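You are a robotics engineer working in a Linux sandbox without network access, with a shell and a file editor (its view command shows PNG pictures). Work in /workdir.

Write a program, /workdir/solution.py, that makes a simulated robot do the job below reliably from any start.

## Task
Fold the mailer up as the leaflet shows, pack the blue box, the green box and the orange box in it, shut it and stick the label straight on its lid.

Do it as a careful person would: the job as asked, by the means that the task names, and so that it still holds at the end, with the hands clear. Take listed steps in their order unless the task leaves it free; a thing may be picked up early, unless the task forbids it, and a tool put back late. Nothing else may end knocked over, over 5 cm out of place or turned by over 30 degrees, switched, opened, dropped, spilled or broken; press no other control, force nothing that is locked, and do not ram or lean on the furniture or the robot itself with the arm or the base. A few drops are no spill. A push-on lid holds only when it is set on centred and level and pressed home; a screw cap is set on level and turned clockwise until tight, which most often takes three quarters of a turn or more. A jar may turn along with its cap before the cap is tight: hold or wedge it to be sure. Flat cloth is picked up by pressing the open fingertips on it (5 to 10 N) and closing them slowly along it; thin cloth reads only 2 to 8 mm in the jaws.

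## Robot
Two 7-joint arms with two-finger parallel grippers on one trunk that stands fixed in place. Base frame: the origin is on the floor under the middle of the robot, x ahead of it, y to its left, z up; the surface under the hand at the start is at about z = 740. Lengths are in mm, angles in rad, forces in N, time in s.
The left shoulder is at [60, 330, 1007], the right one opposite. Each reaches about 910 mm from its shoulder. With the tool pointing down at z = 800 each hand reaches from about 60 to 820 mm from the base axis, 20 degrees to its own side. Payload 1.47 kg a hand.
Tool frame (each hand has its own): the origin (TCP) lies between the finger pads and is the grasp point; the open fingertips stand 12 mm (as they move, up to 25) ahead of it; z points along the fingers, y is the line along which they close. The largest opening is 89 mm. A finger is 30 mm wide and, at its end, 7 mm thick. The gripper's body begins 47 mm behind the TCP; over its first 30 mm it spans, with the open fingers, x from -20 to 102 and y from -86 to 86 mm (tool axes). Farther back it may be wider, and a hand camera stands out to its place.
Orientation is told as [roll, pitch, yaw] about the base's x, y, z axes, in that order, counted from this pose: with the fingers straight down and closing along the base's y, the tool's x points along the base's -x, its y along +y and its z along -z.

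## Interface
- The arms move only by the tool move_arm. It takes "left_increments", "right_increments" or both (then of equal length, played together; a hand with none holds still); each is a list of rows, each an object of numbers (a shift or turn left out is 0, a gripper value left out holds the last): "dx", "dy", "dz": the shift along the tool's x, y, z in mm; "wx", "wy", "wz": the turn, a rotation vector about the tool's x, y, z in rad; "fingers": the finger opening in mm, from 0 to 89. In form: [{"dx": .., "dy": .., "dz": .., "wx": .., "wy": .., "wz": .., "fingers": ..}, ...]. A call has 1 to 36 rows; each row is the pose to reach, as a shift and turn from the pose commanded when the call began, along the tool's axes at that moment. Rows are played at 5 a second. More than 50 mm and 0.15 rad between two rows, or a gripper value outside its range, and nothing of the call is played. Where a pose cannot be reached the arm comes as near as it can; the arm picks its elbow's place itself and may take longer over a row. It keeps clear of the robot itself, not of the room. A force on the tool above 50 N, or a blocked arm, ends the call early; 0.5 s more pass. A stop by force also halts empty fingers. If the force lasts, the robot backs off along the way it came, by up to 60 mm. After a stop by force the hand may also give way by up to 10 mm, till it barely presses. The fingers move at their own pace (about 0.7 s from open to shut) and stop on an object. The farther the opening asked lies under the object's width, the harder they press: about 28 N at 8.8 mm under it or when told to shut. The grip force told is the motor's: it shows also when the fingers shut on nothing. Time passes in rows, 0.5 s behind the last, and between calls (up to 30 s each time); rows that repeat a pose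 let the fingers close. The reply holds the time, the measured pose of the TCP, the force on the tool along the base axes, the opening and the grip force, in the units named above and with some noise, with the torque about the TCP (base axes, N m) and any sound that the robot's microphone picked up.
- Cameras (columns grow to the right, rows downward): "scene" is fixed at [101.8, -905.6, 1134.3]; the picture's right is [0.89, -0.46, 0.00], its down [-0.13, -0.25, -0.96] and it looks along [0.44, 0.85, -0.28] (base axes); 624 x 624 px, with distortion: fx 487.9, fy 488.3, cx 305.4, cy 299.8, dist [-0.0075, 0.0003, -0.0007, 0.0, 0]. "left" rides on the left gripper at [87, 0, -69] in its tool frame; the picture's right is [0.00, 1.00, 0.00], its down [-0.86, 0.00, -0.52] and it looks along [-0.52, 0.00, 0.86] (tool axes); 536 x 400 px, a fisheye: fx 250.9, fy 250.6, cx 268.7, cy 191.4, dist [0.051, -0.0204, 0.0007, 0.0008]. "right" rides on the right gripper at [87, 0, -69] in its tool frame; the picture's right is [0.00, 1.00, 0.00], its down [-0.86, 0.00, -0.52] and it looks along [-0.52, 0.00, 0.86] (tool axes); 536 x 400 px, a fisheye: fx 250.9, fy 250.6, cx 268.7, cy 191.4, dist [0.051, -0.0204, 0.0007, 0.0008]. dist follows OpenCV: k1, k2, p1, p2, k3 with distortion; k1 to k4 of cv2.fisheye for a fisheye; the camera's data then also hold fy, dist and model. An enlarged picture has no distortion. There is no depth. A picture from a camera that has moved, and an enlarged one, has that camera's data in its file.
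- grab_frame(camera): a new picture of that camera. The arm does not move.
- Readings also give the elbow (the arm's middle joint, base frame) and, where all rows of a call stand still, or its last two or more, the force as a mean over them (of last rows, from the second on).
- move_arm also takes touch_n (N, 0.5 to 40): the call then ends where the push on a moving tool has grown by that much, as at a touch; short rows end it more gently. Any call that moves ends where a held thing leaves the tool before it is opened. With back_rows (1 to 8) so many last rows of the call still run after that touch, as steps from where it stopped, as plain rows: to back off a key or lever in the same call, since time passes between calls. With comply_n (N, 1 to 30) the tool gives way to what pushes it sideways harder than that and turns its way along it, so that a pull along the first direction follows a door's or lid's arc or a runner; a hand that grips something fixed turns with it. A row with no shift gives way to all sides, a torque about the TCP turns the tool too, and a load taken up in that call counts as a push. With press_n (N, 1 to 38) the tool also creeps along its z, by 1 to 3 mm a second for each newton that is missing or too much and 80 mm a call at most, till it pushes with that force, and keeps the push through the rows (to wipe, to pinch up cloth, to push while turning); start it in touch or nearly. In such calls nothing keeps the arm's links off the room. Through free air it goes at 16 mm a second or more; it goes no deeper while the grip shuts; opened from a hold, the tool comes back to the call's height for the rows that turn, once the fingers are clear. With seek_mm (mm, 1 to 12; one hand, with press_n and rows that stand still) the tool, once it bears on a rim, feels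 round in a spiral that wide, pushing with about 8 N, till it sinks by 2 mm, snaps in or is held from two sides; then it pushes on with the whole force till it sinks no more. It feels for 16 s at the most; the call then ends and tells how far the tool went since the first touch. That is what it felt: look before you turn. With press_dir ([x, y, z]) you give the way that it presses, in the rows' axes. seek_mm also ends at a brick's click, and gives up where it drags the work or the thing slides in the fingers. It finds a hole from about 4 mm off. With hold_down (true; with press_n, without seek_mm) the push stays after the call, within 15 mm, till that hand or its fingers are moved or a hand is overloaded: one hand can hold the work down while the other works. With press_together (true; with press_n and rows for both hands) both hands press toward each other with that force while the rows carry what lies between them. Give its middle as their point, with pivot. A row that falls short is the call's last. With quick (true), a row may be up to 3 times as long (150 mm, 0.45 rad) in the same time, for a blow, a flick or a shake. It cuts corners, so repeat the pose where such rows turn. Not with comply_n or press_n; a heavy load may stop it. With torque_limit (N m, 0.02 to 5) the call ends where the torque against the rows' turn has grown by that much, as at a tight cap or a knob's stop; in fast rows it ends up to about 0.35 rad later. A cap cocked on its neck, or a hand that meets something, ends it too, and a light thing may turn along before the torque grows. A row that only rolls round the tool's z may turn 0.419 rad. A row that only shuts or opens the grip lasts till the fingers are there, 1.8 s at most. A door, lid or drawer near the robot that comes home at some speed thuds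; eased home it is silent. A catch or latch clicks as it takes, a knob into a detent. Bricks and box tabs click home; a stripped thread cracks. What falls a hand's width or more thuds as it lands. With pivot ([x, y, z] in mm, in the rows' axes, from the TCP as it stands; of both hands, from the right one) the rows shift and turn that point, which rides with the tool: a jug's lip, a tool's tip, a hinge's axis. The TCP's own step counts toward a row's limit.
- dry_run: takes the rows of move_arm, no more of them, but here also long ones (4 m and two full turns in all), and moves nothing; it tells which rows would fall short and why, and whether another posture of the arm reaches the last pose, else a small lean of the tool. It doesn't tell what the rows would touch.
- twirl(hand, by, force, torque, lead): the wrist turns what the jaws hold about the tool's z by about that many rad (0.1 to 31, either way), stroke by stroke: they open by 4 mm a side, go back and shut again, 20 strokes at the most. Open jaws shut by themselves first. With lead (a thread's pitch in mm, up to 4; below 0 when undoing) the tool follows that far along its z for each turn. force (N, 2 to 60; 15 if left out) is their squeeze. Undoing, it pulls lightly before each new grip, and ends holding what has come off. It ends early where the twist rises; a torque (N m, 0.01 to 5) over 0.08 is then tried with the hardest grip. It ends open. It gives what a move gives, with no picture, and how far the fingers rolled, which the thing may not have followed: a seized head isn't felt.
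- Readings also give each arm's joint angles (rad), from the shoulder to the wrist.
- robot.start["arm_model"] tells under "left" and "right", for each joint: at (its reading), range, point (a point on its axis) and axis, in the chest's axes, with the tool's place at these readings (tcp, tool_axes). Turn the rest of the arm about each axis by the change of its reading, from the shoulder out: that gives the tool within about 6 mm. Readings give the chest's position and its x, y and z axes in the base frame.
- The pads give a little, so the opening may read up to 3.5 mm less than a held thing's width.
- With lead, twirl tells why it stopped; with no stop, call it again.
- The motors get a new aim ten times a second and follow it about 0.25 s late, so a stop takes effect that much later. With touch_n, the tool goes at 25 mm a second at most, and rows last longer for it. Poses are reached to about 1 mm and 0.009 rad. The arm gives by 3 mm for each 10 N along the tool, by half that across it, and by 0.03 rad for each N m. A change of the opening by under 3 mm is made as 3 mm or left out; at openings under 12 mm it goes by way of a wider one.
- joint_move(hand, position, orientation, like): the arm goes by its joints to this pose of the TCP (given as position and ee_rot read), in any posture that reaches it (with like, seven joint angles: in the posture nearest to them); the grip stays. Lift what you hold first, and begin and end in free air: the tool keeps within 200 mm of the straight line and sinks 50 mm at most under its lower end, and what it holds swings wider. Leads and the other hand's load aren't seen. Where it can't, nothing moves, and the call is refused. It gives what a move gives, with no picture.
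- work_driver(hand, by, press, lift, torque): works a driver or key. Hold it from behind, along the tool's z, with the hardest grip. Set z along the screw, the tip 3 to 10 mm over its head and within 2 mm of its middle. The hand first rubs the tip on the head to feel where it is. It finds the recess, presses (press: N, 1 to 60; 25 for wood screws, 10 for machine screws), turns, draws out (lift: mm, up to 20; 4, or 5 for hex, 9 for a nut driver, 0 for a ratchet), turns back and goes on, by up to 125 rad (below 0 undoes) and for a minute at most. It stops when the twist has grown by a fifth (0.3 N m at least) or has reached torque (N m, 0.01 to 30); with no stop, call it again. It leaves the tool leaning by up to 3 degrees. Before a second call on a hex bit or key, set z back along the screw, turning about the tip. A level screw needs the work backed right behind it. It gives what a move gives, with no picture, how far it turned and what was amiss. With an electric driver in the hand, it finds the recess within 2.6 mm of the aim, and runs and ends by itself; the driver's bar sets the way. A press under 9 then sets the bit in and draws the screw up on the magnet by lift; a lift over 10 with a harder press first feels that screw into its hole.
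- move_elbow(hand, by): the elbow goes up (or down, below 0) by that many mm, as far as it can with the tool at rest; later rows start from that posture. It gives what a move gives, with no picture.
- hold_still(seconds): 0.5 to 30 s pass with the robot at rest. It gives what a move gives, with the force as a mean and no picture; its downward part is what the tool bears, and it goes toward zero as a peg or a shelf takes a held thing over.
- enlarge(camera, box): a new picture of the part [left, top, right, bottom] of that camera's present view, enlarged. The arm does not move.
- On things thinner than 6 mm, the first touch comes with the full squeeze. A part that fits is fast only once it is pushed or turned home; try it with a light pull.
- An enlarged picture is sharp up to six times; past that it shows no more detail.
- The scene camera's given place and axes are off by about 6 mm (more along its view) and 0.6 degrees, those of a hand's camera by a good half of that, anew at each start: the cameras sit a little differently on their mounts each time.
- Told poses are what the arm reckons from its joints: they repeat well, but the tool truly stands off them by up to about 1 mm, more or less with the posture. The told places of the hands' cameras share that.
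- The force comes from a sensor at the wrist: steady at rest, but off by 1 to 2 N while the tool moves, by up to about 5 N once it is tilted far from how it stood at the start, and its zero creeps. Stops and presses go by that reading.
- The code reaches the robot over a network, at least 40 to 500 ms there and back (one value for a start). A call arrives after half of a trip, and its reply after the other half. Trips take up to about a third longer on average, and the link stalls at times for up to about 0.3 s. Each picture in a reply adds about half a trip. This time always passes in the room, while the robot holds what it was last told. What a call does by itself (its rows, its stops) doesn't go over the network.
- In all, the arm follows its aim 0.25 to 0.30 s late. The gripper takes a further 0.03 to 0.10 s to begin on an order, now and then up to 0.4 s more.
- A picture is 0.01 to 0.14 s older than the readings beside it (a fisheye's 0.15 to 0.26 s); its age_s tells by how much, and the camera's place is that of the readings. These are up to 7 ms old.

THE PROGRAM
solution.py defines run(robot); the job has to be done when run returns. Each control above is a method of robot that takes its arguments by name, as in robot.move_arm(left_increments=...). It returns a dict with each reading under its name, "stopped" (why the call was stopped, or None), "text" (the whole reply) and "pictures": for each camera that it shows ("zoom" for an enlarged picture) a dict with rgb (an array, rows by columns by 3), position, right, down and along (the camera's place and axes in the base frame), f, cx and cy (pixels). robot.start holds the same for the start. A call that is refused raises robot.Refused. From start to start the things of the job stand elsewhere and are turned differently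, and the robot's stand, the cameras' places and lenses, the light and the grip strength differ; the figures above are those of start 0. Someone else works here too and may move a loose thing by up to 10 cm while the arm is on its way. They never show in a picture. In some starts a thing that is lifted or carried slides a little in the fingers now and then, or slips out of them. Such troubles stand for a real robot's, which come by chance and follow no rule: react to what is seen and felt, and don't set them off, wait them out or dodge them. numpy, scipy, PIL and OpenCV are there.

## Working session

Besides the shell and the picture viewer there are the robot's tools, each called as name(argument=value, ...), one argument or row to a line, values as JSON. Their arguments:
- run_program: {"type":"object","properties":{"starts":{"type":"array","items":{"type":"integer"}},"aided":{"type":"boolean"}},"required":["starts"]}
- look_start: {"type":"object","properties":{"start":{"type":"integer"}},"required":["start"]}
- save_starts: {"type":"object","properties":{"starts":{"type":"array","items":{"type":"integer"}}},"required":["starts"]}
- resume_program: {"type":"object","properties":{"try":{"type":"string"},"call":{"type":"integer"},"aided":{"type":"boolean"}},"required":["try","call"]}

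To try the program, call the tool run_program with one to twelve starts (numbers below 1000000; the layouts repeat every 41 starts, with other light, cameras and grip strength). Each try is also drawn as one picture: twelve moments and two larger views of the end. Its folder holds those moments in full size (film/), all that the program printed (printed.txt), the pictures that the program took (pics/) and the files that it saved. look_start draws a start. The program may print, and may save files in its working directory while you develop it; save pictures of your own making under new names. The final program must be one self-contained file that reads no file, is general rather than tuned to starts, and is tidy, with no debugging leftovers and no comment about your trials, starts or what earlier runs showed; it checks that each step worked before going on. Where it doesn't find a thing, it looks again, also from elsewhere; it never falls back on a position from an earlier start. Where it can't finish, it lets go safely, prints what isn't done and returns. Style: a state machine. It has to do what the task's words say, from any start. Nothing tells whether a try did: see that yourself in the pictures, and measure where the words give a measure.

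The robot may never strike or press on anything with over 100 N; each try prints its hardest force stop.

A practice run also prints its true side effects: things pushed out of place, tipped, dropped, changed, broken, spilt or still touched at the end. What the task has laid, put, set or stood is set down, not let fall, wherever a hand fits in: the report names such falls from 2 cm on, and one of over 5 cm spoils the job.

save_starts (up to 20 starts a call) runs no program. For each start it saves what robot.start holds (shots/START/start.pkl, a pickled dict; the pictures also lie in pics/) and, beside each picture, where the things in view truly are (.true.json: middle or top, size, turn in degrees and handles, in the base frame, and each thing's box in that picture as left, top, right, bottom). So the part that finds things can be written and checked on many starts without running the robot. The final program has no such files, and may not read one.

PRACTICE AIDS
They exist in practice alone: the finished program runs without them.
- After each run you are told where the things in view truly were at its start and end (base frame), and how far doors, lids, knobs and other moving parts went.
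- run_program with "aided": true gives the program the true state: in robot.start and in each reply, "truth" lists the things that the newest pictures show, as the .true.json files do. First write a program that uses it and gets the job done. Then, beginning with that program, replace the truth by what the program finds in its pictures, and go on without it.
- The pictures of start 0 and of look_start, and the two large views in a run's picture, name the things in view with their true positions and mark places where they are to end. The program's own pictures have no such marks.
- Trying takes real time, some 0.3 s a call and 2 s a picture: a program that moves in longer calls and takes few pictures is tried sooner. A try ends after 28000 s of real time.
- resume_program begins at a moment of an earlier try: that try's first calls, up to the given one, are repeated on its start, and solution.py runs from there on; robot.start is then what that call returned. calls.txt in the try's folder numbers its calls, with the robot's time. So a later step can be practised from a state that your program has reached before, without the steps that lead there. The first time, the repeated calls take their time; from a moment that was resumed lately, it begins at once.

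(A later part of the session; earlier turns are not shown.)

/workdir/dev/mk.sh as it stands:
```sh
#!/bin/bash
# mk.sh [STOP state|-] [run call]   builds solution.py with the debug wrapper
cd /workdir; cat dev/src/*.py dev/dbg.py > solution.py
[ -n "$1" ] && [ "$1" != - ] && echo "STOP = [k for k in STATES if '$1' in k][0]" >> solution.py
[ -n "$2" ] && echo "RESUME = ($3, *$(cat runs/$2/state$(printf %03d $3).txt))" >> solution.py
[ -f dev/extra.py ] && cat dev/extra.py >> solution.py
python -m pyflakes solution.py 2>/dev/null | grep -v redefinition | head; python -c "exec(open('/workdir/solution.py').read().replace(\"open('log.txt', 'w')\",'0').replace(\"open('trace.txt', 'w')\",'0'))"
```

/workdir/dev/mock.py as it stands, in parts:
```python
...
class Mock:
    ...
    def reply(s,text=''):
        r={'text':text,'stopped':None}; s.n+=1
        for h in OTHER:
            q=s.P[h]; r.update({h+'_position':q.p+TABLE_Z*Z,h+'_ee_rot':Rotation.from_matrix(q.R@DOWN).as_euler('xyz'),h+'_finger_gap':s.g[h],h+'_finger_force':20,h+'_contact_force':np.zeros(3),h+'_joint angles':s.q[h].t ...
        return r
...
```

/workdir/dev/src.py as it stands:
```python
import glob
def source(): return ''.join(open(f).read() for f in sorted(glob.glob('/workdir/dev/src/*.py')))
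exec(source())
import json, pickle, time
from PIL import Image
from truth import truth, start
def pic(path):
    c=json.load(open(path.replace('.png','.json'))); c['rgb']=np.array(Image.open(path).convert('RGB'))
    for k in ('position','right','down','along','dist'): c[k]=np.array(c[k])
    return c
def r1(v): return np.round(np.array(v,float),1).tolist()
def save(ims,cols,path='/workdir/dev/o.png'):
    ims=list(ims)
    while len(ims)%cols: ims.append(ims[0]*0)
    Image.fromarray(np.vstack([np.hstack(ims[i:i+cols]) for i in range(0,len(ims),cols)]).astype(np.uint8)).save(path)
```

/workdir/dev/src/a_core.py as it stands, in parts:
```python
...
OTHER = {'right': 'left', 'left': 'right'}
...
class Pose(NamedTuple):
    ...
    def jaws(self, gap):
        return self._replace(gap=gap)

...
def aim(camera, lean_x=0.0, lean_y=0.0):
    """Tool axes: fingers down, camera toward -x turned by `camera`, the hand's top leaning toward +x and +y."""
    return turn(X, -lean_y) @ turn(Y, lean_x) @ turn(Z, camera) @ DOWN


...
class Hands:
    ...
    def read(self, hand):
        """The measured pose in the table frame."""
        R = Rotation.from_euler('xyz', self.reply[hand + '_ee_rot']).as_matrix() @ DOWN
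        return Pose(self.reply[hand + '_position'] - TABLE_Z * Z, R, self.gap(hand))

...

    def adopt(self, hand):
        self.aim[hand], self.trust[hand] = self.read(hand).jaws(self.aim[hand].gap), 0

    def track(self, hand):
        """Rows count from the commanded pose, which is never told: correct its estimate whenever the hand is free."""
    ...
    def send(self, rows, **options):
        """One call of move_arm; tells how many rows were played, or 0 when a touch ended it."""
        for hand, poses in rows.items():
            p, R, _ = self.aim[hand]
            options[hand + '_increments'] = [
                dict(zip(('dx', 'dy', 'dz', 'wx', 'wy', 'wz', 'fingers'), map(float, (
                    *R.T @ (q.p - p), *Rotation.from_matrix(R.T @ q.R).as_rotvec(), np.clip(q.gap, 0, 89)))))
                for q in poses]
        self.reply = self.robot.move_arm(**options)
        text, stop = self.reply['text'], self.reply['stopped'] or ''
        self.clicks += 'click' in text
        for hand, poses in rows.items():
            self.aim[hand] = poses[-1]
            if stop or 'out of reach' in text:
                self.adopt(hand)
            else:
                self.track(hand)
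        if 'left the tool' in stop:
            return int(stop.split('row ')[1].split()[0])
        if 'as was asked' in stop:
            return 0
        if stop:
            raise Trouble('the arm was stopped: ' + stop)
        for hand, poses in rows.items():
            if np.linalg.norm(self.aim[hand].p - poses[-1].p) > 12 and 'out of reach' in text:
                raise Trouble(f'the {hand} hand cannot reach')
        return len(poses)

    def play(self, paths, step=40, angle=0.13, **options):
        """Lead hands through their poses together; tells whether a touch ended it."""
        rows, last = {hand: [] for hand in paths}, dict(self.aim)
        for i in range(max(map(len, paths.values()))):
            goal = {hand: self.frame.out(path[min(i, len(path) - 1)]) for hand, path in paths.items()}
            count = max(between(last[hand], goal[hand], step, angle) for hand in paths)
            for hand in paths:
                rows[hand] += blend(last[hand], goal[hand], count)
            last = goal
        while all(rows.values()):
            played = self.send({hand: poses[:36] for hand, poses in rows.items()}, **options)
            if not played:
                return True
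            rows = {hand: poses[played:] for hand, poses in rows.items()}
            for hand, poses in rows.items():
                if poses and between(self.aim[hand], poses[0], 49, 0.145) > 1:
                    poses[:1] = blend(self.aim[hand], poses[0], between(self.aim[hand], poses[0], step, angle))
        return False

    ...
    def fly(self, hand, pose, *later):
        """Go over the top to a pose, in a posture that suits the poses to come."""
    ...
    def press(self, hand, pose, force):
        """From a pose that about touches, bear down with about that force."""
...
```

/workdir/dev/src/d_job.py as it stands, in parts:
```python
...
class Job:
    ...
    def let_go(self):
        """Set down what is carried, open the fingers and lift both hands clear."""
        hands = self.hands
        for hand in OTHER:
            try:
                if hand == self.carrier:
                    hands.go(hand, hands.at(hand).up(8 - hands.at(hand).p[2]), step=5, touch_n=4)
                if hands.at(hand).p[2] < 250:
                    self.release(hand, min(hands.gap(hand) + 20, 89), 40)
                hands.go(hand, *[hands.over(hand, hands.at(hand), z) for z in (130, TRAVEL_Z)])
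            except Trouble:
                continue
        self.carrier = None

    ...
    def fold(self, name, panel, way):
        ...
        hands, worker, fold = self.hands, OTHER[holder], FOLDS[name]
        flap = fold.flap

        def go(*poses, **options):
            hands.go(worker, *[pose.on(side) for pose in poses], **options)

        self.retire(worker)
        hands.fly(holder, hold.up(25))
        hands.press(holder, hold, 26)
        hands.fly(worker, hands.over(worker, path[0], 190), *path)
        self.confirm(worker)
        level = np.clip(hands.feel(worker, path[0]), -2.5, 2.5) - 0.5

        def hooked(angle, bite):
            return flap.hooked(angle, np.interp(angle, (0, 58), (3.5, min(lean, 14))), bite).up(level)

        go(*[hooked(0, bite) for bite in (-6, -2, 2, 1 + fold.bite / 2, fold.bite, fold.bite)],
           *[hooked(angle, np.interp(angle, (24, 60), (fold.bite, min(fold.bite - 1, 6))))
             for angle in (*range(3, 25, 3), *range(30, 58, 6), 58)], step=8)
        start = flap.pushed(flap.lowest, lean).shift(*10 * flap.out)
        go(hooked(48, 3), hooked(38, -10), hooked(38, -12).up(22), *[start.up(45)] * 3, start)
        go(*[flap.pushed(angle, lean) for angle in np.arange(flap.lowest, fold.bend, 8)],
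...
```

```bash
cd /workdir/dev && OMP_NUM_THREADS=1 timeout 550 python mock.py 0 1 2 3 4 5 6 7 10 17 25 31 2>&1 | cut -c1-700
```

```text
0 t922 n391 jm58 cpu28  carry:1219 left short 32 [-1.4 -0.   1.4  1.8  0.   1.1 -3. ]
1 t931 n390 jm55 cpu29  carry:1219 left short 9 [-1.  -0.   1.   1.8 -0.   1.1 -3. ]
2 t945 n397 jm61 cpu26  
3 t936 n394 jm58 cpu28  fold:1288 left short 12 [ 2.1 -0.1 -1.1  2.7 -1.   0.4  3. ]
4 t928 n394 jm60 cpu27  carry:1219 left short 23 [ 1.3  0.  -1.3  2.   0.   1.   3. ]; stick_label:1545 left short 4 [ 3.   0.3 -1.8  2.6 -1.5  0.9 -2.2]; stick_label:1548 left short 11 [ 3.   0.6 -1.9  2.6 -1.3  0.6 -2.4]
5 t900 n377 jm53 cpu28  
6 t932 n396 jm60 cpu27  carry:1219 left short 9 [-0.9 -0.   1.   1.8 -0.   1.1 -3. ]
7 t946 n398 jm62 cpu29  stick_label:1548 left short 37 [ 3.   0.9 -2.1  2.7 -0.8  0.4  0.2]
10 t904 n380 jm57 cpu31  
17 t931 n392 jm57 cpu26  carry:1219 left short 21 [ 1.4  0.1 -1.4  2.   0.1  1.   3. ]
25 t899 n380 jm58 cpu24  grab_flap:1322 left short 26 [ 0.5  1.2 -0.3  0.3  0.3  1.7  1.3]; grab_flap:1324 left short 20 [ 0.6  1.  -0.3  0.7  0.3  1.5  1.3]
31 t935 n394 jm59 cpu28  
```

```bash
cd /workdir && dev/mk.sh -
```

```text
(no output)
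```

run_program(
  starts=[2,4,10,5],
  aided=true,
)

```text
start 2: the program ran to its end; ended at 406 s after 190 calls; force stops 0; side effects: none; picture: runs/059_start2/film.png
truly, at the start (base frame, mm): mailer middle [397.0, 21.0, 741.0], turned -94.0 degrees; blue box middle [382.0, 446.0, 748.0], turned 178.0 degrees; mailer inside top [401.0, 20.0, 743.0], turned -94.0 degrees; green box middle [332.0, 324.0, 748.0], turned 17.0 degrees; orange box middle [476.0, 324.0, 748.0], turned 42.0 degrees; label middle [483.0, -234.0, 800.0], turned -122.0 degrees; mailer back wall middle [484.0, 15.0, 741.0], turned to -0.0 degrees (shut 90.0, open 0.0); mailer right back ear middle [474.0, -98.0, 741.0], turned to 0.0 degrees (shut 90.0, open 0.0); mailer right outer wall middle [388.0, -108.0, 741.0], turned to -0.0 degrees (shut 90.0, open 0.0); mailer lid middle [569.0, 9.0, 741.0], turned to -0.0 degrees (shut 90.0, open 0.0); mailer right lid wing middle [560.0, -99.0, 741.0], turned to 0.0 degrees (shut 90.0, open 0.0); mailer right wall top middle [385.0, -147.0, 741.0], turned to -0.0 degrees (shut 90.0, open 0.0); mailer front wall middle [310.0, 27.0, 741.0], turned to 0.0 degrees (shut 90.0, open 0.0); mailer left back ear middle [490.0, 127.0, 741.0], turned to 0.0 degrees (shut 90.0, open 0.0); mailer right front ear middle [303.0, -86.0, 741.0], turned to -0.0 degrees (shut 90.0, open 0.0); mailer right inner wall middle [382.0, -184.0, 741.0], turned to -0.0 degrees (shut 90.0, open 0.0)
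truly, at the end (base frame, mm): mailer middle [420.0, 21.0, 741.0], turned -99.0 degrees; blue box middle [699.0, 360.0, 748.0], turned 0.0 degrees; mailer inside top [424.0, 20.0, 743.0], turned -99.0 degrees; green box middle [600.0, 439.0, 748.0], turned 180.0 degrees; orange box middle [600.0, 370.0, 748.0], turned 180.0 degrees; label middle [483.0, -234.0, 800.0], turned -122.0 degrees; mailer front wall middle [334.0, 35.0, 742.0], turned to 0.8 degrees (shut 90.0, open 0.0); mailer left front ear middle [354.0, 146.0, 742.0], turned to 0.0 degrees (shut 90.0, open 0.0); mailer left outer wall middle [441.0, 148.0, 741.0], turned to -0.0 degrees (shut 90.0, open 0.0); mailer left wall top middle [447.0, 186.0, 742.0], turned to 0.0 degrees (shut 90.0, open 0.0); mailer back wall middle [506.0, 7.0, 742.0], turned to 0.0 degrees (shut 90.0, open 0.0); mailer left back ear middle [522.0, 118.0, 742.0], turned to 0.0 degrees (shut 90.0, open 0.0); mailer right front ear middle [317.0, -77.0, 742.0], turned to 0.0 degrees (shut 90.0, open 0.0); mailer left inner wall middle [453.0, 224.0, 742.0], turned to 0.0 degrees (shut 90.0, open 0.0); mailer right outer wall middle [399.0, -107.0, 742.0], turned to 0.0 degrees (shut 90.0, open 0.0); mailer right back ear middle [486.0, -104.0, 742.0], turned to 0.0 degrees (shut 90.0, open 0.0)
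truly, parts that move: mailer back wall turns from 90 (shut) to 0 (open) degrees: -0 at the start, -0 to -0 on the way, 0 at the end; mailer right back ear turns from 90 (shut) to 0 (open) degrees: 0 at the start, 0 to 0 on the way, 0 at the end; mailer right outer wall turns from 90 (shut) to 0 (open) degrees: -0 at the start, -0 to 0.1 on the way, 0 at the end; mailer lid turns from 90 (shut) to 0 (open) degrees: -0 at the start, -0 to -0 on the way, -0 at the end; mailer right lid wing turns from 90 (shut) to 0 (open) degrees: 0 at the start, 0 to 0 on the way, 0 at the end; mailer right wall top turns from 90 (shut) to 0 (open) degrees: -0 at the start, -0 to -0 on the way, 0 at the end; mailer front wall turns from 90 (shut) to 0 (open) degrees: 0 at the start, 0 to 1.2 on the way, 0.8 at the end; mailer left back ear turns from 90 (shut) to 0 (open) degrees: 0 at the start, 0 to 0 on the way, 0 at the end
Trying to fold the front wall and the tuck flap: the front flap still lies flat.
Trying to fold the front wall and the tuck flap: the front flap still lies flat.
Trying to fold the front wall and the tuck flap: the fingers have missed the front flap.
Trying to fold the front wall and the tuck flap: the fingers have missed the front flap.
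Not done: fold the front wall and the tuck flap, fold the right back ear, fold the left back ear, fold the right front ear, fold the left front ear, raise the back wall and lock the right side, lock the left side, slide the tray out, pack the green box, pack the orange box, pack the blue box, fold in the tuck flap and the right wing, fold in the left wing, shut the lid, stick the label on.

start 4: the program ran to its end; ended at 265 s after 157 calls; force stops 0; side effects: none; picture: runs/059_start4/film.png
truly, at the start (base frame, mm): mailer middle [456.0, 66.0, 741.0], turned -86.0 degrees; blue box middle [428.0, 402.0, 748.0], turned -52.0 degrees; mailer inside top [460.0, 66.0, 743.0], turned -86.0 degrees; green box middle [547.0, 429.0, 748.0], turned 31.0 degrees; orange box middle [612.0, 286.0, 748.0], turned -41.0 degrees; label middle [445.0, -289.0, 800.0], turned -123.0 degrees; mailer right outer wall middle [464.0, -63.0, 741.0], turned to -0.0 degrees (shut 90.0, open 0.0); mailer right wall top middle [467.0, -102.0, 741.0], turned to -0.0 degrees (shut 90.0, open 0.0); mailer right front ear middle [378.0, -53.0, 741.0], turned to -0.0 degrees (shut 90.0, open 0.0); mailer right back ear middle [549.0, -41.0, 741.0], turned to 0.0 degrees (shut 90.0, open 0.0); mailer right inner wall middle [470.0, -140.0, 741.0], turned to -0.0 degrees (shut 90.0, open 0.0); mailer front wall middle [369.0, 60.0, 741.0], turned to 0.0 degrees (shut 90.0, open 0.0); mailer back wall middle [542.0, 72.0, 741.0], turned to -0.0 degrees (shut 90.0, open 0.0); mailer right lid wing middle [634.0, -30.0, 741.0], turned to 0.0 degrees (shut 90.0, open 0.0); mailer lid middle [628.0, 77.0, 741.0], turned to -0.0 degrees (shut 90.0, open 0.0); mailer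 left front ear middle [363.0, 172.0, 741.0], turned to -0.0 degrees (shut 90.0, open 0.0)
truly, at the end (base frame, mm): mailer middle [464.0, 66.0, 741.0], turned -85.0 degrees; blue box middle [699.0, 310.0, 748.0], turned 180.0 degrees; mailer inside top [468.0, 66.0, 743.0], turned -85.0 degrees; green box middle [600.0, 390.0, 748.0], turned 180.0 degrees; orange box middle [598.0, 320.0, 748.0], turned 0.0 degrees; label middle [445.0, -289.0, 800.0], turned -123.0 degrees; mailer front wall middle [377.0, 58.0, 742.0], turned to 1.1 degrees (shut 90.0, open 0.0); mailer left front ear middle [368.0, 171.0, 742.0], turned to 0.0 degrees (shut 90.0, open 0.0); mailer left outer wall middle [452.0, 195.0, 742.0], turned to 0.0 degrees (shut 90.0, open 0.0); mailer left wall top middle [449.0, 233.0, 742.0], turned to 0.0 degrees (shut 90.0, open 0.0); mailer back wall middle [550.0, 74.0, 742.0], turned to 0.0 degrees (shut 90.0, open 0.0); mailer right front ear middle [389.0, -54.0, 742.0], turned to 0.0 degrees (shut 90.0, open 0.0); mailer left back ear middle [539.0, 186.0, 742.0], turned to 0.0 degrees (shut 90.0, open 0.0); mailer left inner wall middle [445.0, 271.0, 742.0], turned to 0.0 degrees (shut 90.0, open 0.0); mailer right outer wall middle [475.0, -62.0, 742.0], turned to 0.0 degrees (shut 90.0, open 0.0); label feeder middle [486.0, -315.0, 775.0], turned -123.0 degrees
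truly, parts that move: mailer right outer wall turns from 90 (shut) to 0 (open) degrees: -0 at the start, -0 to -0 on the way, 0 at the end; mailer right wall top turns from 90 (shut) to 0 (open) degrees: -0 at the start, -0 to -0 on the way, -0 at the end; mailer right front ear turns from 90 (shut) to 0 (open) degrees: -0 at the start, -0 to -0 on the way, 0 at the end; mailer right back ear turns from 90 (shut) to 0 (open) degrees: 0 at the start, 0 to 0 on the way, 0 at the end; mailer right inner wall turns from 90 (shut) to 0 (open) degrees: -0 at the start, -0 to -0 on the way, -0 at the end; mailer front wall turns from 90 (shut) to 0 (open) degrees: 0 at the start, 0 to 1.1 on the way, 1.1 at the end; mailer back wall turns from 90 (shut) to 0 (open) degrees: -0 at the start, -0 to -0 on the way, 0 at the end; mailer right lid wing turns from 90 (shut) to 0 (open) degrees: 0 at the start, 0 to 0 on the way, 0 at the end
Trying to fold the front wall and the tuck flap: the fingers have missed the front flap.
Trying to fold the front wall and the tuck flap: the fingers have missed the front flap.
Trying to fold the front wall and the tuck flap: the fingers have missed the front flap.
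Trying to fold the front wall and the tuck flap: the fingers have missed the front flap.
Not done: fold the front wall and the tuck flap, fold the right back ear, fold the left back ear, fold the right front ear, fold the left front ear, raise the back wall and lock the right side, lock the left side, slide the tray out, pack the green box, pack the orange box, pack the blue box, fold in the tuck flap and the right wing, fold in the left wing, shut the lid, stick the label on.

start 10: the program ran to its end; ended at 328 s after 170 calls; force stops 0; side effects: none; picture: runs/059_start10/film.png
truly, at the start (base frame, mm): mailer middle [642.0, 75.0, 741.0], turned 108.0 degrees; blue box middle [419.0, 326.0, 748.0], turned 165.0 degrees; mailer inside top [639.0, 74.0, 743.0], turned 108.0 degrees; green box middle [641.0, 370.0, 748.0], turned 149.0 degrees; orange box middle [459.0, 226.0, 748.0], turned -106.0 degrees; label middle [436.0, -304.0, 800.0], turned -122.0 degrees; mailer left lid wing middle [512.0, -80.0, 741.0], turned to 0.0 degrees (shut 90.0, open 0.0); mailer tuck flap middle [401.0, -3.0, 741.0], turned to -0.0 degrees (shut 90.0, open 0.0); mailer lid middle [478.0, 22.0, 741.0], turned to -0.0 degrees (shut 90.0, open 0.0); mailer left back ear middle [596.0, -58.0, 741.0], turned to 0.0 degrees (shut 90.0, open 0.0); mailer back wall middle [560.0, 49.0, 741.0], turned to -0.0 degrees (shut 90.0, open 0.0); label feeder middle [478.0, -330.0, 775.0], turned -122.0 degrees; mailer right lid wing middle [446.0, 125.0, 741.0], turned to 0.0 degrees (shut 90.0, open 0.0); mailer left outer wall middle [682.0, -47.0, 741.0], turned to -0.0 degrees (shut 90.0, open 0.0); mailer left wall top middle [694.0, -84.0, 741.0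], turned to -0.0 degrees (shut 90.0, open 0.0); mailer left inner wall middle [706.0, -121.0, 741.0], turned to -0.0 degrees (shut 90.0, open 0.0)
truly, at the end (base frame, mm): mailer middle [663.0, 101.0, 742.0], turned 113.0 degrees; blue box middle [678.0, 450.0, 748.0], turned 0.0 degrees; mailer inside top [660.0, 100.0, 743.0], turned 113.0 degrees; green box middle [641.0, 370.0, 748.0], turned 149.0 degrees; orange box middle [551.0, 441.0, 748.0], turned 0.0 degrees; label middle [436.0, -304.0, 800.0], turned -122.0 degrees; mailer tuck flap middle [430.0, 1.0, 742.0], turned to 0.7 degrees (shut 90.0, open 0.0); mailer right lid wing middle [463.0, 133.0, 742.0], turned to 0.4 degrees (shut 90.0, open 0.0); mailer lid middle [505.0, 33.0, 742.0], turned to 0.0 degrees (shut 90.0, open 0.0); mailer right back ear middle [540.0, 171.0, 742.0], turned to 0.2 degrees (shut 90.0, open 0.0); mailer back wall middle [583.0, 67.0, 742.0], turned to -0.0 degrees (shut 90.0, open 0.0); mailer left lid wing middle [549.0, -66.0, 742.0], turned to 0.0 degrees (shut 90.0, open 0.0); mailer right outer wall middle [612.0, 220.0, 742.0], turned to 0.0 degrees (shut 90.0, open 0.0); mailer left back ear middle [630.0, -36.0, 742.0], turned to 0.0 degrees (shut 90.0, open 0.0); mailer right wall top middle [597.0, 255.0, 742.0], turned to 0.0 degrees (shut 90.0, open 0.0); mailer right inner wall middle [582.0, 290.0, 742.0], turned to -0.0 degrees (shut 90.0, open 0.0)
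truly, parts that move: mailer left lid wing turns from 90 (shut) to 0 (open) degrees: 0 at the start, 0 to 0 on the way, 0 at the end; mailer tuck flap turns from 90 (shut) to 0 (open) degrees: -0 at the start, -0 to 0.8 on the way, 0.7 at the end; mailer lid turns from 90 (shut) to 0 (open) degrees: -0 at the start, -0 to 0.1 on the way, 0 at the end; mailer left back ear turns from 90 (shut) to 0 (open) degrees: 0 at the start, 0 to 0 on the way, 0 at the end; mailer back wall turns from 90 (shut) to 0 (open) degrees: -0 at the start, -0.1 to -0 on the way, -0 at the end; mailer right lid wing turns from 90 (shut) to 0 (open) degrees: 0 at the start, 0 to 0.4 on the way, 0.4 at the end; mailer left outer wall turns from 90 (shut) to 0 (open) degrees: -0 at the start, -0 to -0 on the way, -0 at the end; mailer left wall top turns from 90 (shut) to 0 (open) degrees: -0 at the start, -0 to -0 on the way, -0 at the end
Trying to fold the front wall and the tuck flap: the tuck flap still lies flat.
Trying to fold the front wall and the tuck flap: the tuck flap still lies flat.
Trying to fold the front wall and the tuck flap: the tuck flap still lies flat.
Trying to fold the front wall and the tuck flap: the tuck flap still lies flat.
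Not done: fold the front wall and the tuck flap, fold the right back ear, fold the left back ear, fold the right front ear, fold the left front ear, raise the back wall and lock the right side, lock the left side, slide the tray out, pack the green box, pack the orange box, pack the blue box, fold in the tuck flap and the right wing, fold in the left wing, shut the lid, stick the label on.

start 5: the program ran to its end; ended at 492 s after 201 calls; force stops 0; side effects: none; picture: runs/059_start5/film.png
truly, at the start (base frame, mm): mailer middle [449.0, -124.0, 742.0], turned 123.0 degrees; blue box middle [398.0, 158.0, 748.0], turned 171.0 degrees; mailer inside top [445.0, -126.0, 743.0], turned 123.0 degrees; green box middle [636.0, 221.0, 748.0], turned -16.0 degrees; orange box middle [622.0, 297.0, 748.0], turned -177.0 degrees; label middle [476.0, -427.0, 800.0], turned -60.0 degrees; mailer back wall middle [376.0, -171.0, 742.0], turned to -0.0 degrees (shut 90.0, open 0.0); mailer right front ear middle [459.0, 17.0, 742.0], turned to -0.0 degrees (shut 90.0, open 0.0); mailer right inner wall middle [337.0, 49.0, 742.0], turned to -0.0 degrees (shut 90.0, open 0.0); mailer left back ear middle [438.0, -265.0, 742.0], turned to 0.0 degrees (shut 90.0, open 0.0); mailer right wall top middle [357.0, 17.0, 742.0], turned to -0.0 degrees (shut 90.0, open 0.0); mailer left outer wall middle [519.0, -232.0, 742.0], turned to 0.1 degrees (shut 90.0, open 0.0); mailer lid middle [304.0, -218.0, 742.0], turned to 0.0 degrees (shut 90.0, open 0.0); mailer right outer wall middle [378.0, -16.0, 742.0], turned to 0.0 degrees (shut 90.0, open 0.0); mailer left lid wing middle [364.0, -308.0, 742.0], turned to -0.0 degrees (shut 90.0, open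 0.0); mailer left wall top middle [540.0, -264.0, 742.0], turned to -0.0 degrees (shut 90.0, open 0.0)
truly, at the end (base frame, mm): mailer middle [430.0, -132.0, 741.0], turned 130.0 degrees; blue box middle [730.0, 299.0, 748.0], turned 0.0 degrees; mailer inside top [427.0, -135.0, 743.0], turned 130.0 degrees; green box middle [599.0, 370.0, 748.0], turned -180.0 degrees; orange box middle [622.0, 297.0, 748.0], turned -177.0 degrees; label middle [476.0, -427.0, 800.0], turned -61.0 degrees; mailer front wall middle [497.0, -77.0, 742.0], turned to 0.5 degrees (shut 90.0, open 0.0); mailer left outer wall middle [512.0, -232.0, 742.0], turned to 0.0 degrees (shut 90.0, open 0.0); mailer left back ear middle [436.0, -274.0, 742.0], turned to 0.0 degrees (shut 90.0, open 0.0); mailer right front ear middle [424.0, 9.0, 742.0], turned to -0.0 degrees (shut 90.0, open 0.0); mailer back wall middle [363.0, -188.0, 742.0], turned to 0.0 degrees (shut 90.0, open 0.0); mailer left wall top middle [537.0, -262.0, 742.0], turned to 0.0 degrees (shut 90.0, open 0.0); mailer left front ear middle [568.0, -165.0, 742.0], turned to 0.0 degrees (shut 90.0, open 0.0); mailer right outer wall middle [348.0, -33.0, 742.0], turned to 0.0 degrees (shut 90.0, open 0.0); mailer left inner wall middle [561.0, -291.0, 742.0], turned to 0.0 degrees (shut 90.0, open 0.0); mailer left lid wing middle [366.0, -325.0, 742.0], turned to 0.0 degrees (shut 90.0, open 0.0)
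truly, parts that move: mailer back wall turns from 90 (shut) to 0 (open) degrees: -0 at the start, -0 to -0 on the way, 0 at the end; mailer right front ear turns from 90 (shut) to 0 (open) degrees: -0 at the start, -0 to -0 on the way, -0 at the end; mailer right inner wall turns from 90 (shut) to 0 (open) degrees: -0 at the start, -0 to -0 on the way, -0 at the end; mailer left back ear turns from 90 (shut) to 0 (open) degrees: 0 at the start, 0 to 0 on the way, 0 at the end; mailer right wall top turns from 90 (shut) to 0 (open) degrees: -0 at the start, -0 to -0 on the way, 0 at the end; mailer left outer wall turns from 90 (shut) to 0 (open) degrees: 0.1 at the start, 0 to 0.1 on the way, 0 at the end; mailer lid turns from 90 (shut) to 0 (open) degrees: 0 at the start, 0 to 0 on the way, -0 at the end; mailer right outer wall turns from 90 (shut) to 0 (open) degrees: 0 at the start, 0 to 0 on the way, 0 at the end
Trying to fold the front wall and the tuck flap: the front flap still lies flat.
Trying to fold the front wall and the tuck flap: the front flap still lies flat.
Trying to fold the front wall and the tuck flap: the front flap still lies flat.
Trying to fold the front wall and the tuck flap: the front flap still lies flat.
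Not done: fold the front wall and the tuck flap, fold the right back ear, fold the left back ear, fold the right front ear, fold the left front ear, raise the back wall and lock the right side, lock the left side, slide the tray out, pack the green box, pack the orange box, pack the blue box, fold in the tuck flap and the right wing, fold in the left wing, shut the lid, stick the label on.
```

```bash
cd /workdir; cat runs/059_start4/log.txt | cut -c1-200; grep -n "fold:" runs/059_start4/trace.txt | head -24 | cut -c1-200; grep look runs/059_start4/trace.txt | grep '##' | head; cat dev/s1.py; sed -n 1,200p dev/s2.py
```

```text
survey the table #0-30 t45 F1  [456, 66, -86]
make room #30-43 t75 F1  [456, 66, -86]
make room #43-57 t102 F1  [456, 66, -86]
make room #57-71 t130 F2  [456, 66, -86]
make room #71-71 t130 F0  [456, 66, -86]
wall and the tuck flap #71-97 t188 F28  [464, 66, -85]
wall and the tuck flap #97-111 t210 F1  [464, 66, -85]
PRINT Trying to fold the front wall and the tuck flap: the fingers have missed the front flap.
wall and the tuck flap #115-125 t226 F1  [464, 66, -85]
PRINT Trying to fold the front wall and the tuck flap: the fingers have missed the front flap.
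wall and the tuck flap #129-139 t243 F1  [464, 66, -85]
PRINT Trying to fold the front wall and the tuck flap: the fingers have missed the front flap.
wall and the tuck flap #143-153 t260 F1  [464, 66, -85]
PRINT Trying to fold the front wall and the tuck flap: the fingers have missed the front flap.
PRINT Not done: fold the front wall and the tuck flap, fold the right back ear, fold the left back ear, fold the right front ear, fold the left front ear, raise the back wall and lock the right side, 
END t265 #157 {'blue': [-223, 255, 8, -95], 'green': [-311, 164, 8, -95], 'orange': [-241, 156, 8, 85], 'label': [352, -50, 60, -38]}
71:#77 t144 m fold:1275 l* p[-110.4, -12.0, 319.4] F[0, -1, 0] g88.9/0 r p[506.6, -148.8, 340.1] F[0, 0, 0] g88.9/0
72:#78 t149 m fold:1275 l* p[-40.0, 29.2, 49.4] F[0, -1, 1] g0.0/23 r p[506.6, -148.9, 340.1] F[0, 0, 0] g88.9/0
73:#79 t150 m fold:1276 l* p[-39.5, 29.1, 31.2] F[0, -1, 1] g0.0/22 r p[506.6, -148.9, 340.1] F[0, 0, 0] g88.9/0
74:#80 t151 m fold:1276 l* p[-39.7, 28.8, 25.2] F[-3, -7, 17] g0.0/22 r p[506.6, -149.2, 340.2] F[0, 0, 0] g88.9/0
75:#81 t152 m fold:1276 l* p[-39.7, 28.9, 24.9] F[-4, -11, 26] g0.0/22 r p[506.5, -149.5, 340.7] F[0, 0, 0] g88.9/0
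76:#82 t156 j fold:1277 l p[-39.6, 29.1, 24.9] F[-4, -10, 25] g0.0/23 r* p[39.9, -94.7, 319.8] F[1, 0, 0] g88.9/0
77:#83 t157 m fold:1277 l p[-39.6, 29.2, 24.9] F[-4, -10, 25] g0.0/22 r* p[40.2, -95.2, 191.0] F[0, 0, 0] g69.9/0
80:#86 t160 m fold:1279 l p[-38.7, 30.7, 25.0] F[-4, -9, 25] g0.0/22 r* p[40.0, -95.1, 24.1] F[0, 0, 0] g69.9/0
81:#87 t162 m fold:1279 l p[-38.9, 30.5, 26.2] F[-1, -2, 5] g0.0/22 r* p[39.4, -95.1, 20.8] F[0, 0, 0] g69.9/0 stopped in row 5 (right hand): the force on the tool changed by as much as was asked; the
82:#88 t166 m fold:1284 l p[-39.0, 31.0, 26.2] F[0, -1, 4] g0.0/22 r* p[40.0, -55.6, 81.2] F[0, 1, 0] g69.9/0
83:#89 t168 m fold:1288 l p[-38.9, 30.9, 26.2] F[0, -1, 4] g0.0/22 r* p[40.7, -141.7, 25.7] F[0, 1, 1] g0.0/22
84:#90 t176 m fold:1289 l p[-38.9, 30.9, 26.2] F[0, -1, 5] g0.0/22 r* p[39.9, -21.4, 55.7] F[0, 0, 1] g0.0/23
85:#91 t182 m fold:1289 l p[-38.9, 30.9, 26.2] F[0, 0, 5] g0.0/23 r* p[39.9, -21.4, 55.7] F[0, 0, 1] g0.0/22
86:#92 t184 m fold:1291 l p[-38.9, 30.9, 26.2] F[-1, -1, 5] g0.0/22 r* p[39.9, -90.2, 130.1] F[0, 0, 1] g0.0/23
87:#93 t185 m fold:1293 l p[-38.9, 30.9, 26.2] F[0, -1, 5] g0.0/22 r* p[40.0, -94.4, 190.4] F[0, 0, 0] g69.9/0
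89:#96 t188 m fold:1295 l* p[-40.8, 29.8, 135.8] F[0, -1, 1] g0.0/23 r p[40.0, -94.3, 190.3] F[0, 0, 0] g69.9/0
## look #76 True 0.93 297 err [0.2, -0.6, -0.2]  
## look #85 True 0.77 226 err [-0.5, -1.6, -0.2]  
## look #104 True 0.75 221 err [-0.4, -0.9, 0.0]  
## look #108 True 0.65 167 err [0.6, -0.2, 0.1]  
## look #118 True 0.77 224 err [-0.5, -0.9, 0.0]  
## look #122 True 0.65 166 err [0.5, -0.4, 0.1]  
## look #132 True 0.78 225 err [-0.4, -0.5, 0.0]  
## look #136 True 0.65 167 err [0.3, -0.5, 0.1]  
## look #146 True 0.78 223 err [-0.0, -0.6, 0.0]  
## look #150 True 0.65 169 err [0.4, -0.4, 0.1]  
def press(b,h,q,n,pull=(0,0,0)):
    b.go(h,up(q,5)); q=b.at(h)
    b.go(h,*[q]*3,*[shift(q,A(*pull)*k/3) for k in (1,2,3,3)],press_n=n,press_dir=(0,0,-1),hold_down=True); b.show(h,'hold')
def unpress(b,h,d=60):
    q=b.at(h); b.go(h,up(q,18),step=9); b.cmd[h]=(b.pos(h),b.rot(h),q[2]); b.k[h]=0; b.by(h,(0,0,d))
def front(b):
    X=32; G=70; L=71
    def pose(th,tilt,slide,pre,z=0,g=G):
        return P((X,-51.5-(L-pre)*cos(th)+slide*sin(tilt),z+(L-pre)*sin(th)-slide*cos(tilt)),aim(0,0,-tilt),g,(0,-1,0))
    b.swing('right',up(pose(0,3.5,0,-6),120))
    q=P((15,15,12),aim(180,-35,15),0)
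    b.swing('left',up(q,120)); press(b,'left',q,26,(2,-9,0))
    z=b.table('right',pose(0,3.5,0,-6))-0.5
    b.go('right',pose(0,3.5,0,-6,z)); b.go('right',pose(0,3.5,0,10,z),step=3); b.show('right','pre')
    b.go('right',*[pose(th,3.5+th/4,0,10,z) for th in range(2,25,2)],*[pose(*a,z) for a in ((30,12,0,9),(40,16,0,7),(50,20,0,6),(60,24,0,6),(68,26,0,6),(68,26,20,6))],step=4); b.show('right','slid')
    q=fwall(68,X); n=A(0,sin(68),cos(68))
    b.go('right',*[jaw(shift(q,n*max(0,g/2-1.5)),g) for g in (60,50,40,30,20,10,0,0,0)]); b.show('right','grip')
    unpress(b,'left'); b.go('left',P((-150,150,150),aim(180,-10),70))
    b.go('right',*[fwall(t,X) for t in (*range(72,95,4),*range(90,49,-5))]); b.show('right','50')
    b.grip('right',40); b.go('right',back(b.at('right'),50)); b.zoom((0,0,40),170)
def backwall(b):
    q=P((180,0,13),aim(0,45),0); b.go('right',up(q,100)); press(b,'right',q,22,(-5,4,0))
    X=-30; G=70; L=234.5
    def pose(ph,tilt,pre,z=0,g=G): return P((X,51.5+(L-pre)*cos(ph),z+(L-pre)*sin(ph)),aim(180,0,tilt),g,(0,1,0))
    z=b.table('left',pose(0,3.5,-7))-0.5
    b.go('left',pose(0,3.5,-7,z)); b.go('left',pose(0,3.5,5,z),step=3); b.show('left','pre')
    path=lambda ph:pose(ph,np.interp(ph,(0,70,135),(3.5,18,0)),np.interp(ph,(0,20,70,95),(5,12,12,25)),z)
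    for a,e,s in ((1,11,1),(12,31,2),(33,70,3),(72,101,4),(105,136,5)):
        b.go('left',*[path(p) for p in range(a,e,s)]); b.show('left',e); b.zoom((0,60,90),210)
    b.go('left',*[path(p) for p in range(130,84,-5)]); b.go('left',up(path(85),50)); b.zoom((0,60,90),210)
    def pk(th,r=55): n=A(0,sin(th),-cos(th)); return poke(A(-20,51.5+r*cos(th),1.5+r*sin(th))+1.5*n,n,aim(180,0,np.interp(th,(60,90,145),(55,40,-5))))
    b.go('left',shift(jaw(up(path(85),50),0),(0,100,0)),shift(pk(55),(0,60,60)),pk(55)); b.show('left'); b.zoom((0,60,90),210)
    b.go('left',*[pk(t) for t in range(60,136,5)]); b.show('left',135); b.zoom((0,0,60),170)
    for t in (140,145,150): b.go('left',pk(t),pk(t)); b.show('left',t); b.zoom((0,0,60),170)
    b.go('left',*[pk(t) for t in range(145,64,-8)]); b.zoom((0,60,90),210)
def press(b,h,q,n,pull=(0,0,0)):
    b.go(h,up(q,5)); q=b.at(h)
    b.go(h,*[q]*3,*[shift(q,A(*pull)*k/3) for k in (1,2,3,3)],press_n=n,press_dir=(0,0,-1),hold_down=True); b.show(h,'hold')
def unpress(b,h,d=60):
    q=b.at(h); b.go(h,up(q,18),step=9); b.cmd[h]=(b.pos(h),b.rot(h),q[2]); b.k[h]=0; b.by(h,(0,0,d))
HAND={1:'right',-1:'left'}
class Flap:
    def __init__(s,o,az,L,cam,G=70): s.o=A(*o,0); s.az=az; s.u=A(cos(az),sin(az),0); s.L=L; s.cam=cam; s.G=G; s.z=0
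    def d(s,th): return s.u*cos(th)+A(0,0,sin(th))
    def n(s,th): return s.u*sin(th)-A(0,0,cos(th))
    def pad(s,th,tilt,pre,g=None,off=0): return P(s.o+s.d(th)*(s.L-pre)+A(0,0,s.z)+s.n(th)*off,tilted(s.az,tilt,s.cam),s.G if g is None else g,s.u)
    def tipat(s,th,T,D=14,pre=0):
        R=tilted(s.az,T,s.cam); ax=R[:,2]; inw=-(s.u*cos(T)-A(0,0,sin(T))); E=s.o+A(0,0,1.5)+s.d(th)*s.L+s.n(th)*1.5
        if th+T<90: return P(E+D*ax-inw*(11.5-pre),R,0)
        return poke(E-s.d(th)*D,s.n(th),R)
    def held(s,th,depth,g=0): return jaw(P(s.o+s.d(th)*(s.L-depth)+A(0,0,1.5),tilted(s.az,90-th,s.cam),0),g)
def nick(b,h,f,pre,top=58,tilt=14):
    f.z=0; f.z=b.table(h,f.pad(0,3.5,-6))-0.5
    T=lambda th:np.interp(th,(0,top),(3.5,tilt)); Q=lambda th:np.interp(th,(0,24,60),(pre,pre,min(pre-1,6)))
    b.go(h,*[f.pad(0,3.5,p) for p in (-6,-2,2,(2+pre)/2,pre,pre)],*[f.pad(th,T(th),Q(th)) for th in (*range(3,25,3),*range(30,top,6),top)],step=8); b.show(h,'nick')
    b.go(h,f.pad(top-10,tilt,3),f.pad(top-20,tilt,-10),up(f.pad(top-20,tilt,-12),22))
def push(b,h,f,to,T=26,rest=None,D=21):
    t0=np.degrees(np.arcsin(19/f.L)); q=shift(f.tipat(t0,T,14),f.u*10)
    b.go(h,up(q,45),up(q,45),up(q,45),q)
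    b.go(h,*[f.tipat(t,T,np.interp(t,(t0,t0+30),(14,D)),np.interp(t+T,(45,75),(3,0))) for t in (*np.arange(t0,to,8),to,to)],step=12); b.show(h,'over')
    r=0.56*to-14 if rest is None else rest
    b.go(h,*[f.tipat(t,T,D) for t in np.linspace(to,r-8,6)]); b.show(h,'back'); b.go(h,up(shift(f.tipat(r-8,T,D),f.u*8),60))
```

```bash
cd /workdir && python - <<'EOF'
import re
p='dev/src/a_core.py'; s=open(p).read()
old=s[s.index("        for hand, poses in rows.items():\n            self.aim[hand] = poses[-1]"):s.index("        if 'left the tool' in stop:")]
new='''        for hand in OTHER:
            if stop or (hand in rows and 'out of reach' in text):
                self.adopt(hand, rows.get(hand, [self.aim[hand]])[-1].gap)
            elif hand in rows:
                self.aim[hand] = rows[hand][-1]
                self.track(hand)
'''
s=s.replace(old,new)
s=s.replace('''    def adopt(self, hand):
        self.aim[hand], self.trust[hand] = self.read(hand).jaws(self.aim[hand].gap), 0
''','''    def adopt(self, hand, gap):
        self.aim[hand], self.trust[hand] = self.read(hand).jaws(gap), 0
''')
s=s.replace("self.adopt(hand)\n                break","self.adopt(hand, self.aim[hand].gap)\n                break")
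old=s[s.index("        while all(rows.values()):"):s.index("            for hand, poses in rows.items():\n                if poses and")]
new='''        kept = dict(self.aim)
        while all(rows.values()):
            played = self.send({hand: poses[:36] for hand, poses in rows.items()}, **options)
            if not played:
                return True
            rows = {hand: poses[played:] for hand, poses in rows.items()}
            if self.reply['stopped']:
                rows = {hand: rows.get(hand, [kept[hand]] * max(map(len, rows.values()))) for hand in OTHER}
'''
s=s.replace(old,new)
open(p,'w').write(s)
p='dev/src/d_job.py'; s=open(p).read()
s=s.replace('''        hands.press(holder, hold, 26)
        hands.fly(worker''','''        hands.fly(worker''')
s=s.replace('''-2.5, 2.5) - 0.5
''','''-2.5, 2.5) - 0.5
        hands.press(holder, hold, 26)
''')
open(p,'w').write(s)
EOF
grep -n "left the tool" -r runs/0[2-5]*/log.txt | head -5 | cut -c1-260; dev/mk.sh - 059_start4 71
```

```text
runs/028_start4/log.txt:34:NOTE #67 left [-0.1, 2.2, 1.1] [-0.3, 0.1, -0.2] [-0.749, -0.14, 1.21, 2.649, 0.791, 0.476, 1.363] ['stopped in row 1 (left hand): the held thing left the tool; the commanded pose is now the measured one']
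runs/029_start4/log.txt:24:NOTE #49 right [-32.8, -3.3, -56.9] [-1.1, 10.3, 0.6] [0.522, 0.353, 0.319, 2.285, -0.326, 0.501, 2.597] ['stopped in row 3 (right hand): the held thing left the tool; the commanded pose is now the measured one']
runs/038_start4/log.txt:11:NOTE #163 right [0.3, 2.7, 6.5] [-0.2, -0.7, 0.1] [0.061, 0.358, 0.794, 2.285, -1.241, 0.593, -1.349] ['stopped in row 13 (right hand): the held thing left the tool; the commanded pose is now the measured one']
```

resume_program(
  try="059_start4",
  call=71,
  aided=true,
)

```text
start 4: the program ran to its end; ended at 369 s after 121 calls; force stops 1, the hardest at 50 N; side effects: none; picture: runs/060_start4/film.png
truly, at the start (base frame, mm): mailer middle [456.0, 66.0, 741.0], turned -86.0 degrees; blue box middle [428.0, 402.0, 748.0], turned -52.0 degrees; mailer inside top [460.0, 66.0, 743.0], turned -86.0 degrees; green box middle [547.0, 429.0, 748.0], turned 31.0 degrees; orange box middle [612.0, 286.0, 748.0], turned -41.0 degrees; label middle [445.0, -289.0, 800.0], turned -123.0 degrees; mailer right outer wall middle [464.0, -63.0, 741.0], turned to -0.0 degrees (shut 90.0, open 0.0); mailer right wall top middle [467.0, -102.0, 741.0], turned to -0.0 degrees (shut 90.0, open 0.0); mailer right front ear middle [378.0, -53.0, 741.0], turned to -0.0 degrees (shut 90.0, open 0.0); mailer right back ear middle [549.0, -41.0, 741.0], turned to 0.0 degrees (shut 90.0, open 0.0); mailer right inner wall middle [470.0, -140.0, 741.0], turned to -0.0 degrees (shut 90.0, open 0.0); mailer front wall middle [369.0, 60.0, 741.0], turned to 0.0 degrees (shut 90.0, open 0.0); mailer back wall middle [542.0, 72.0, 741.0], turned to -0.0 degrees (shut 90.0, open 0.0); mailer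 right lid wing middle [634.0, -30.0, 741.0], turned to 0.0 degrees (shut 90.0, open 0.0); mailer lid middle [628.0, 77.0, 741.0], turned to -0.0 degrees (shut 90.0, open 0.0); mailer left front ear middle [363.0, 172.0, 741.0], turned to -0.0 degrees (shut 90.0, open 0.0)
truly, at the end (base frame, mm): mailer middle [470.0, 65.0, 742.0], turned -83.0 degrees; blue box middle [699.0, 310.0, 748.0], turned 180.0 degrees; mailer inside top [474.0, 65.0, 743.0], turned -83.0 degrees; green box middle [600.0, 390.0, 748.0], turned 180.0 degrees; orange box middle [598.0, 320.0, 748.0], turned 0.0 degrees; label middle [445.0, -289.0, 800.0], turned -123.0 degrees; mailer front wall middle [384.0, 54.0, 742.0], turned to 0.0 degrees (shut 90.0, open 0.0); mailer left outer wall middle [453.0, 193.0, 742.0], turned to 0.0 degrees (shut 90.0, open 0.0); mailer right front ear middle [400.0, -58.0, 742.0], turned to 0.0 degrees (shut 90.0, open 0.0); mailer left back ear middle [540.0, 188.0, 742.0], turned to 0.1 degrees (shut 90.0, open 0.0); mailer back wall middle [556.0, 76.0, 742.0], turned to 0.0 degrees (shut 90.0, open 0.0); mailer left wall top middle [448.0, 231.0, 742.0], turned to -0.0 degrees (shut 90.0, open 0.0); mailer left front ear middle [370.0, 165.0, 742.0], turned to 0.0 degrees (shut 90.0, open 0.0); mailer right outer wall middle [486.0, -63.0, 742.0], turned to 0.1 degrees (shut 90.0, open 0.0); mailer left inner wall middle [443.0, 269.0, 742.0], turned to 0.0 degrees (shut 90.0, open 0.0); mailer left lid wing middle [626.0, 194.0, 742.0], turned to 0.0 degrees (shut 90.0, open 0.0)
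truly, parts that move: mailer right outer wall turns from 90 (shut) to 0 (open) degrees: -0 at the start, -0 to 0.2 on the way, 0.1 at the end; mailer right wall top turns from 90 (shut) to 0 (open) degrees: -0 at the start, -0 to -0 on the way, -0 at the end; mailer right front ear turns from 90 (shut) to 0 (open) degrees: -0 at the start, -0 to -0 on the way, 0 at the end; mailer right back ear turns from 90 (shut) to 0 (open) degrees: 0 at the start, 0 to 0 on the way, 0 at the end; mailer right inner wall turns from 90 (shut) to 0 (open) degrees: -0 at the start, -0 to -0 on the way, -0 at the end; mailer front wall turns from 90 (shut) to 0 (open) degrees: 0 at the start, 0 to 0.1 on the way, 0 at the end; mailer back wall turns from 90 (shut) to 0 (open) degrees: -0 at the start, -0 to -0 on the way, 0 at the end; mailer right lid wing turns from 90 (shut) to 0 (open) degrees: 0 at the start, 0 to 0 on the way, 0 at the end
Trying to fold the front wall and the tuck flap: the front flap still lies flat.
Trying to fold the front wall and the tuck flap: the front flap still lies flat.
Trying to fold the front wall and the tuck flap: the arm was stopped: stopped in row 7 (left hand): the force on the tool passed its limit at 50 N (the readings are from after the stop); the commanded pose is now the measured one.
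Trying to fold the front wall and the tuck flap: the front flap still lies flat.
Not done: fold the front wall and the tuck flap, fold the right back ear, fold the left back ear, fold the right front ear, fold the left front ear, raise the back wall and lock the right side, lock the left side, slide the tray out, pack the green box, pack the orange box, pack the blue box, fold in the tuck flap and the right wing, fold in the left wing, shut the lid, stick the label on.
```

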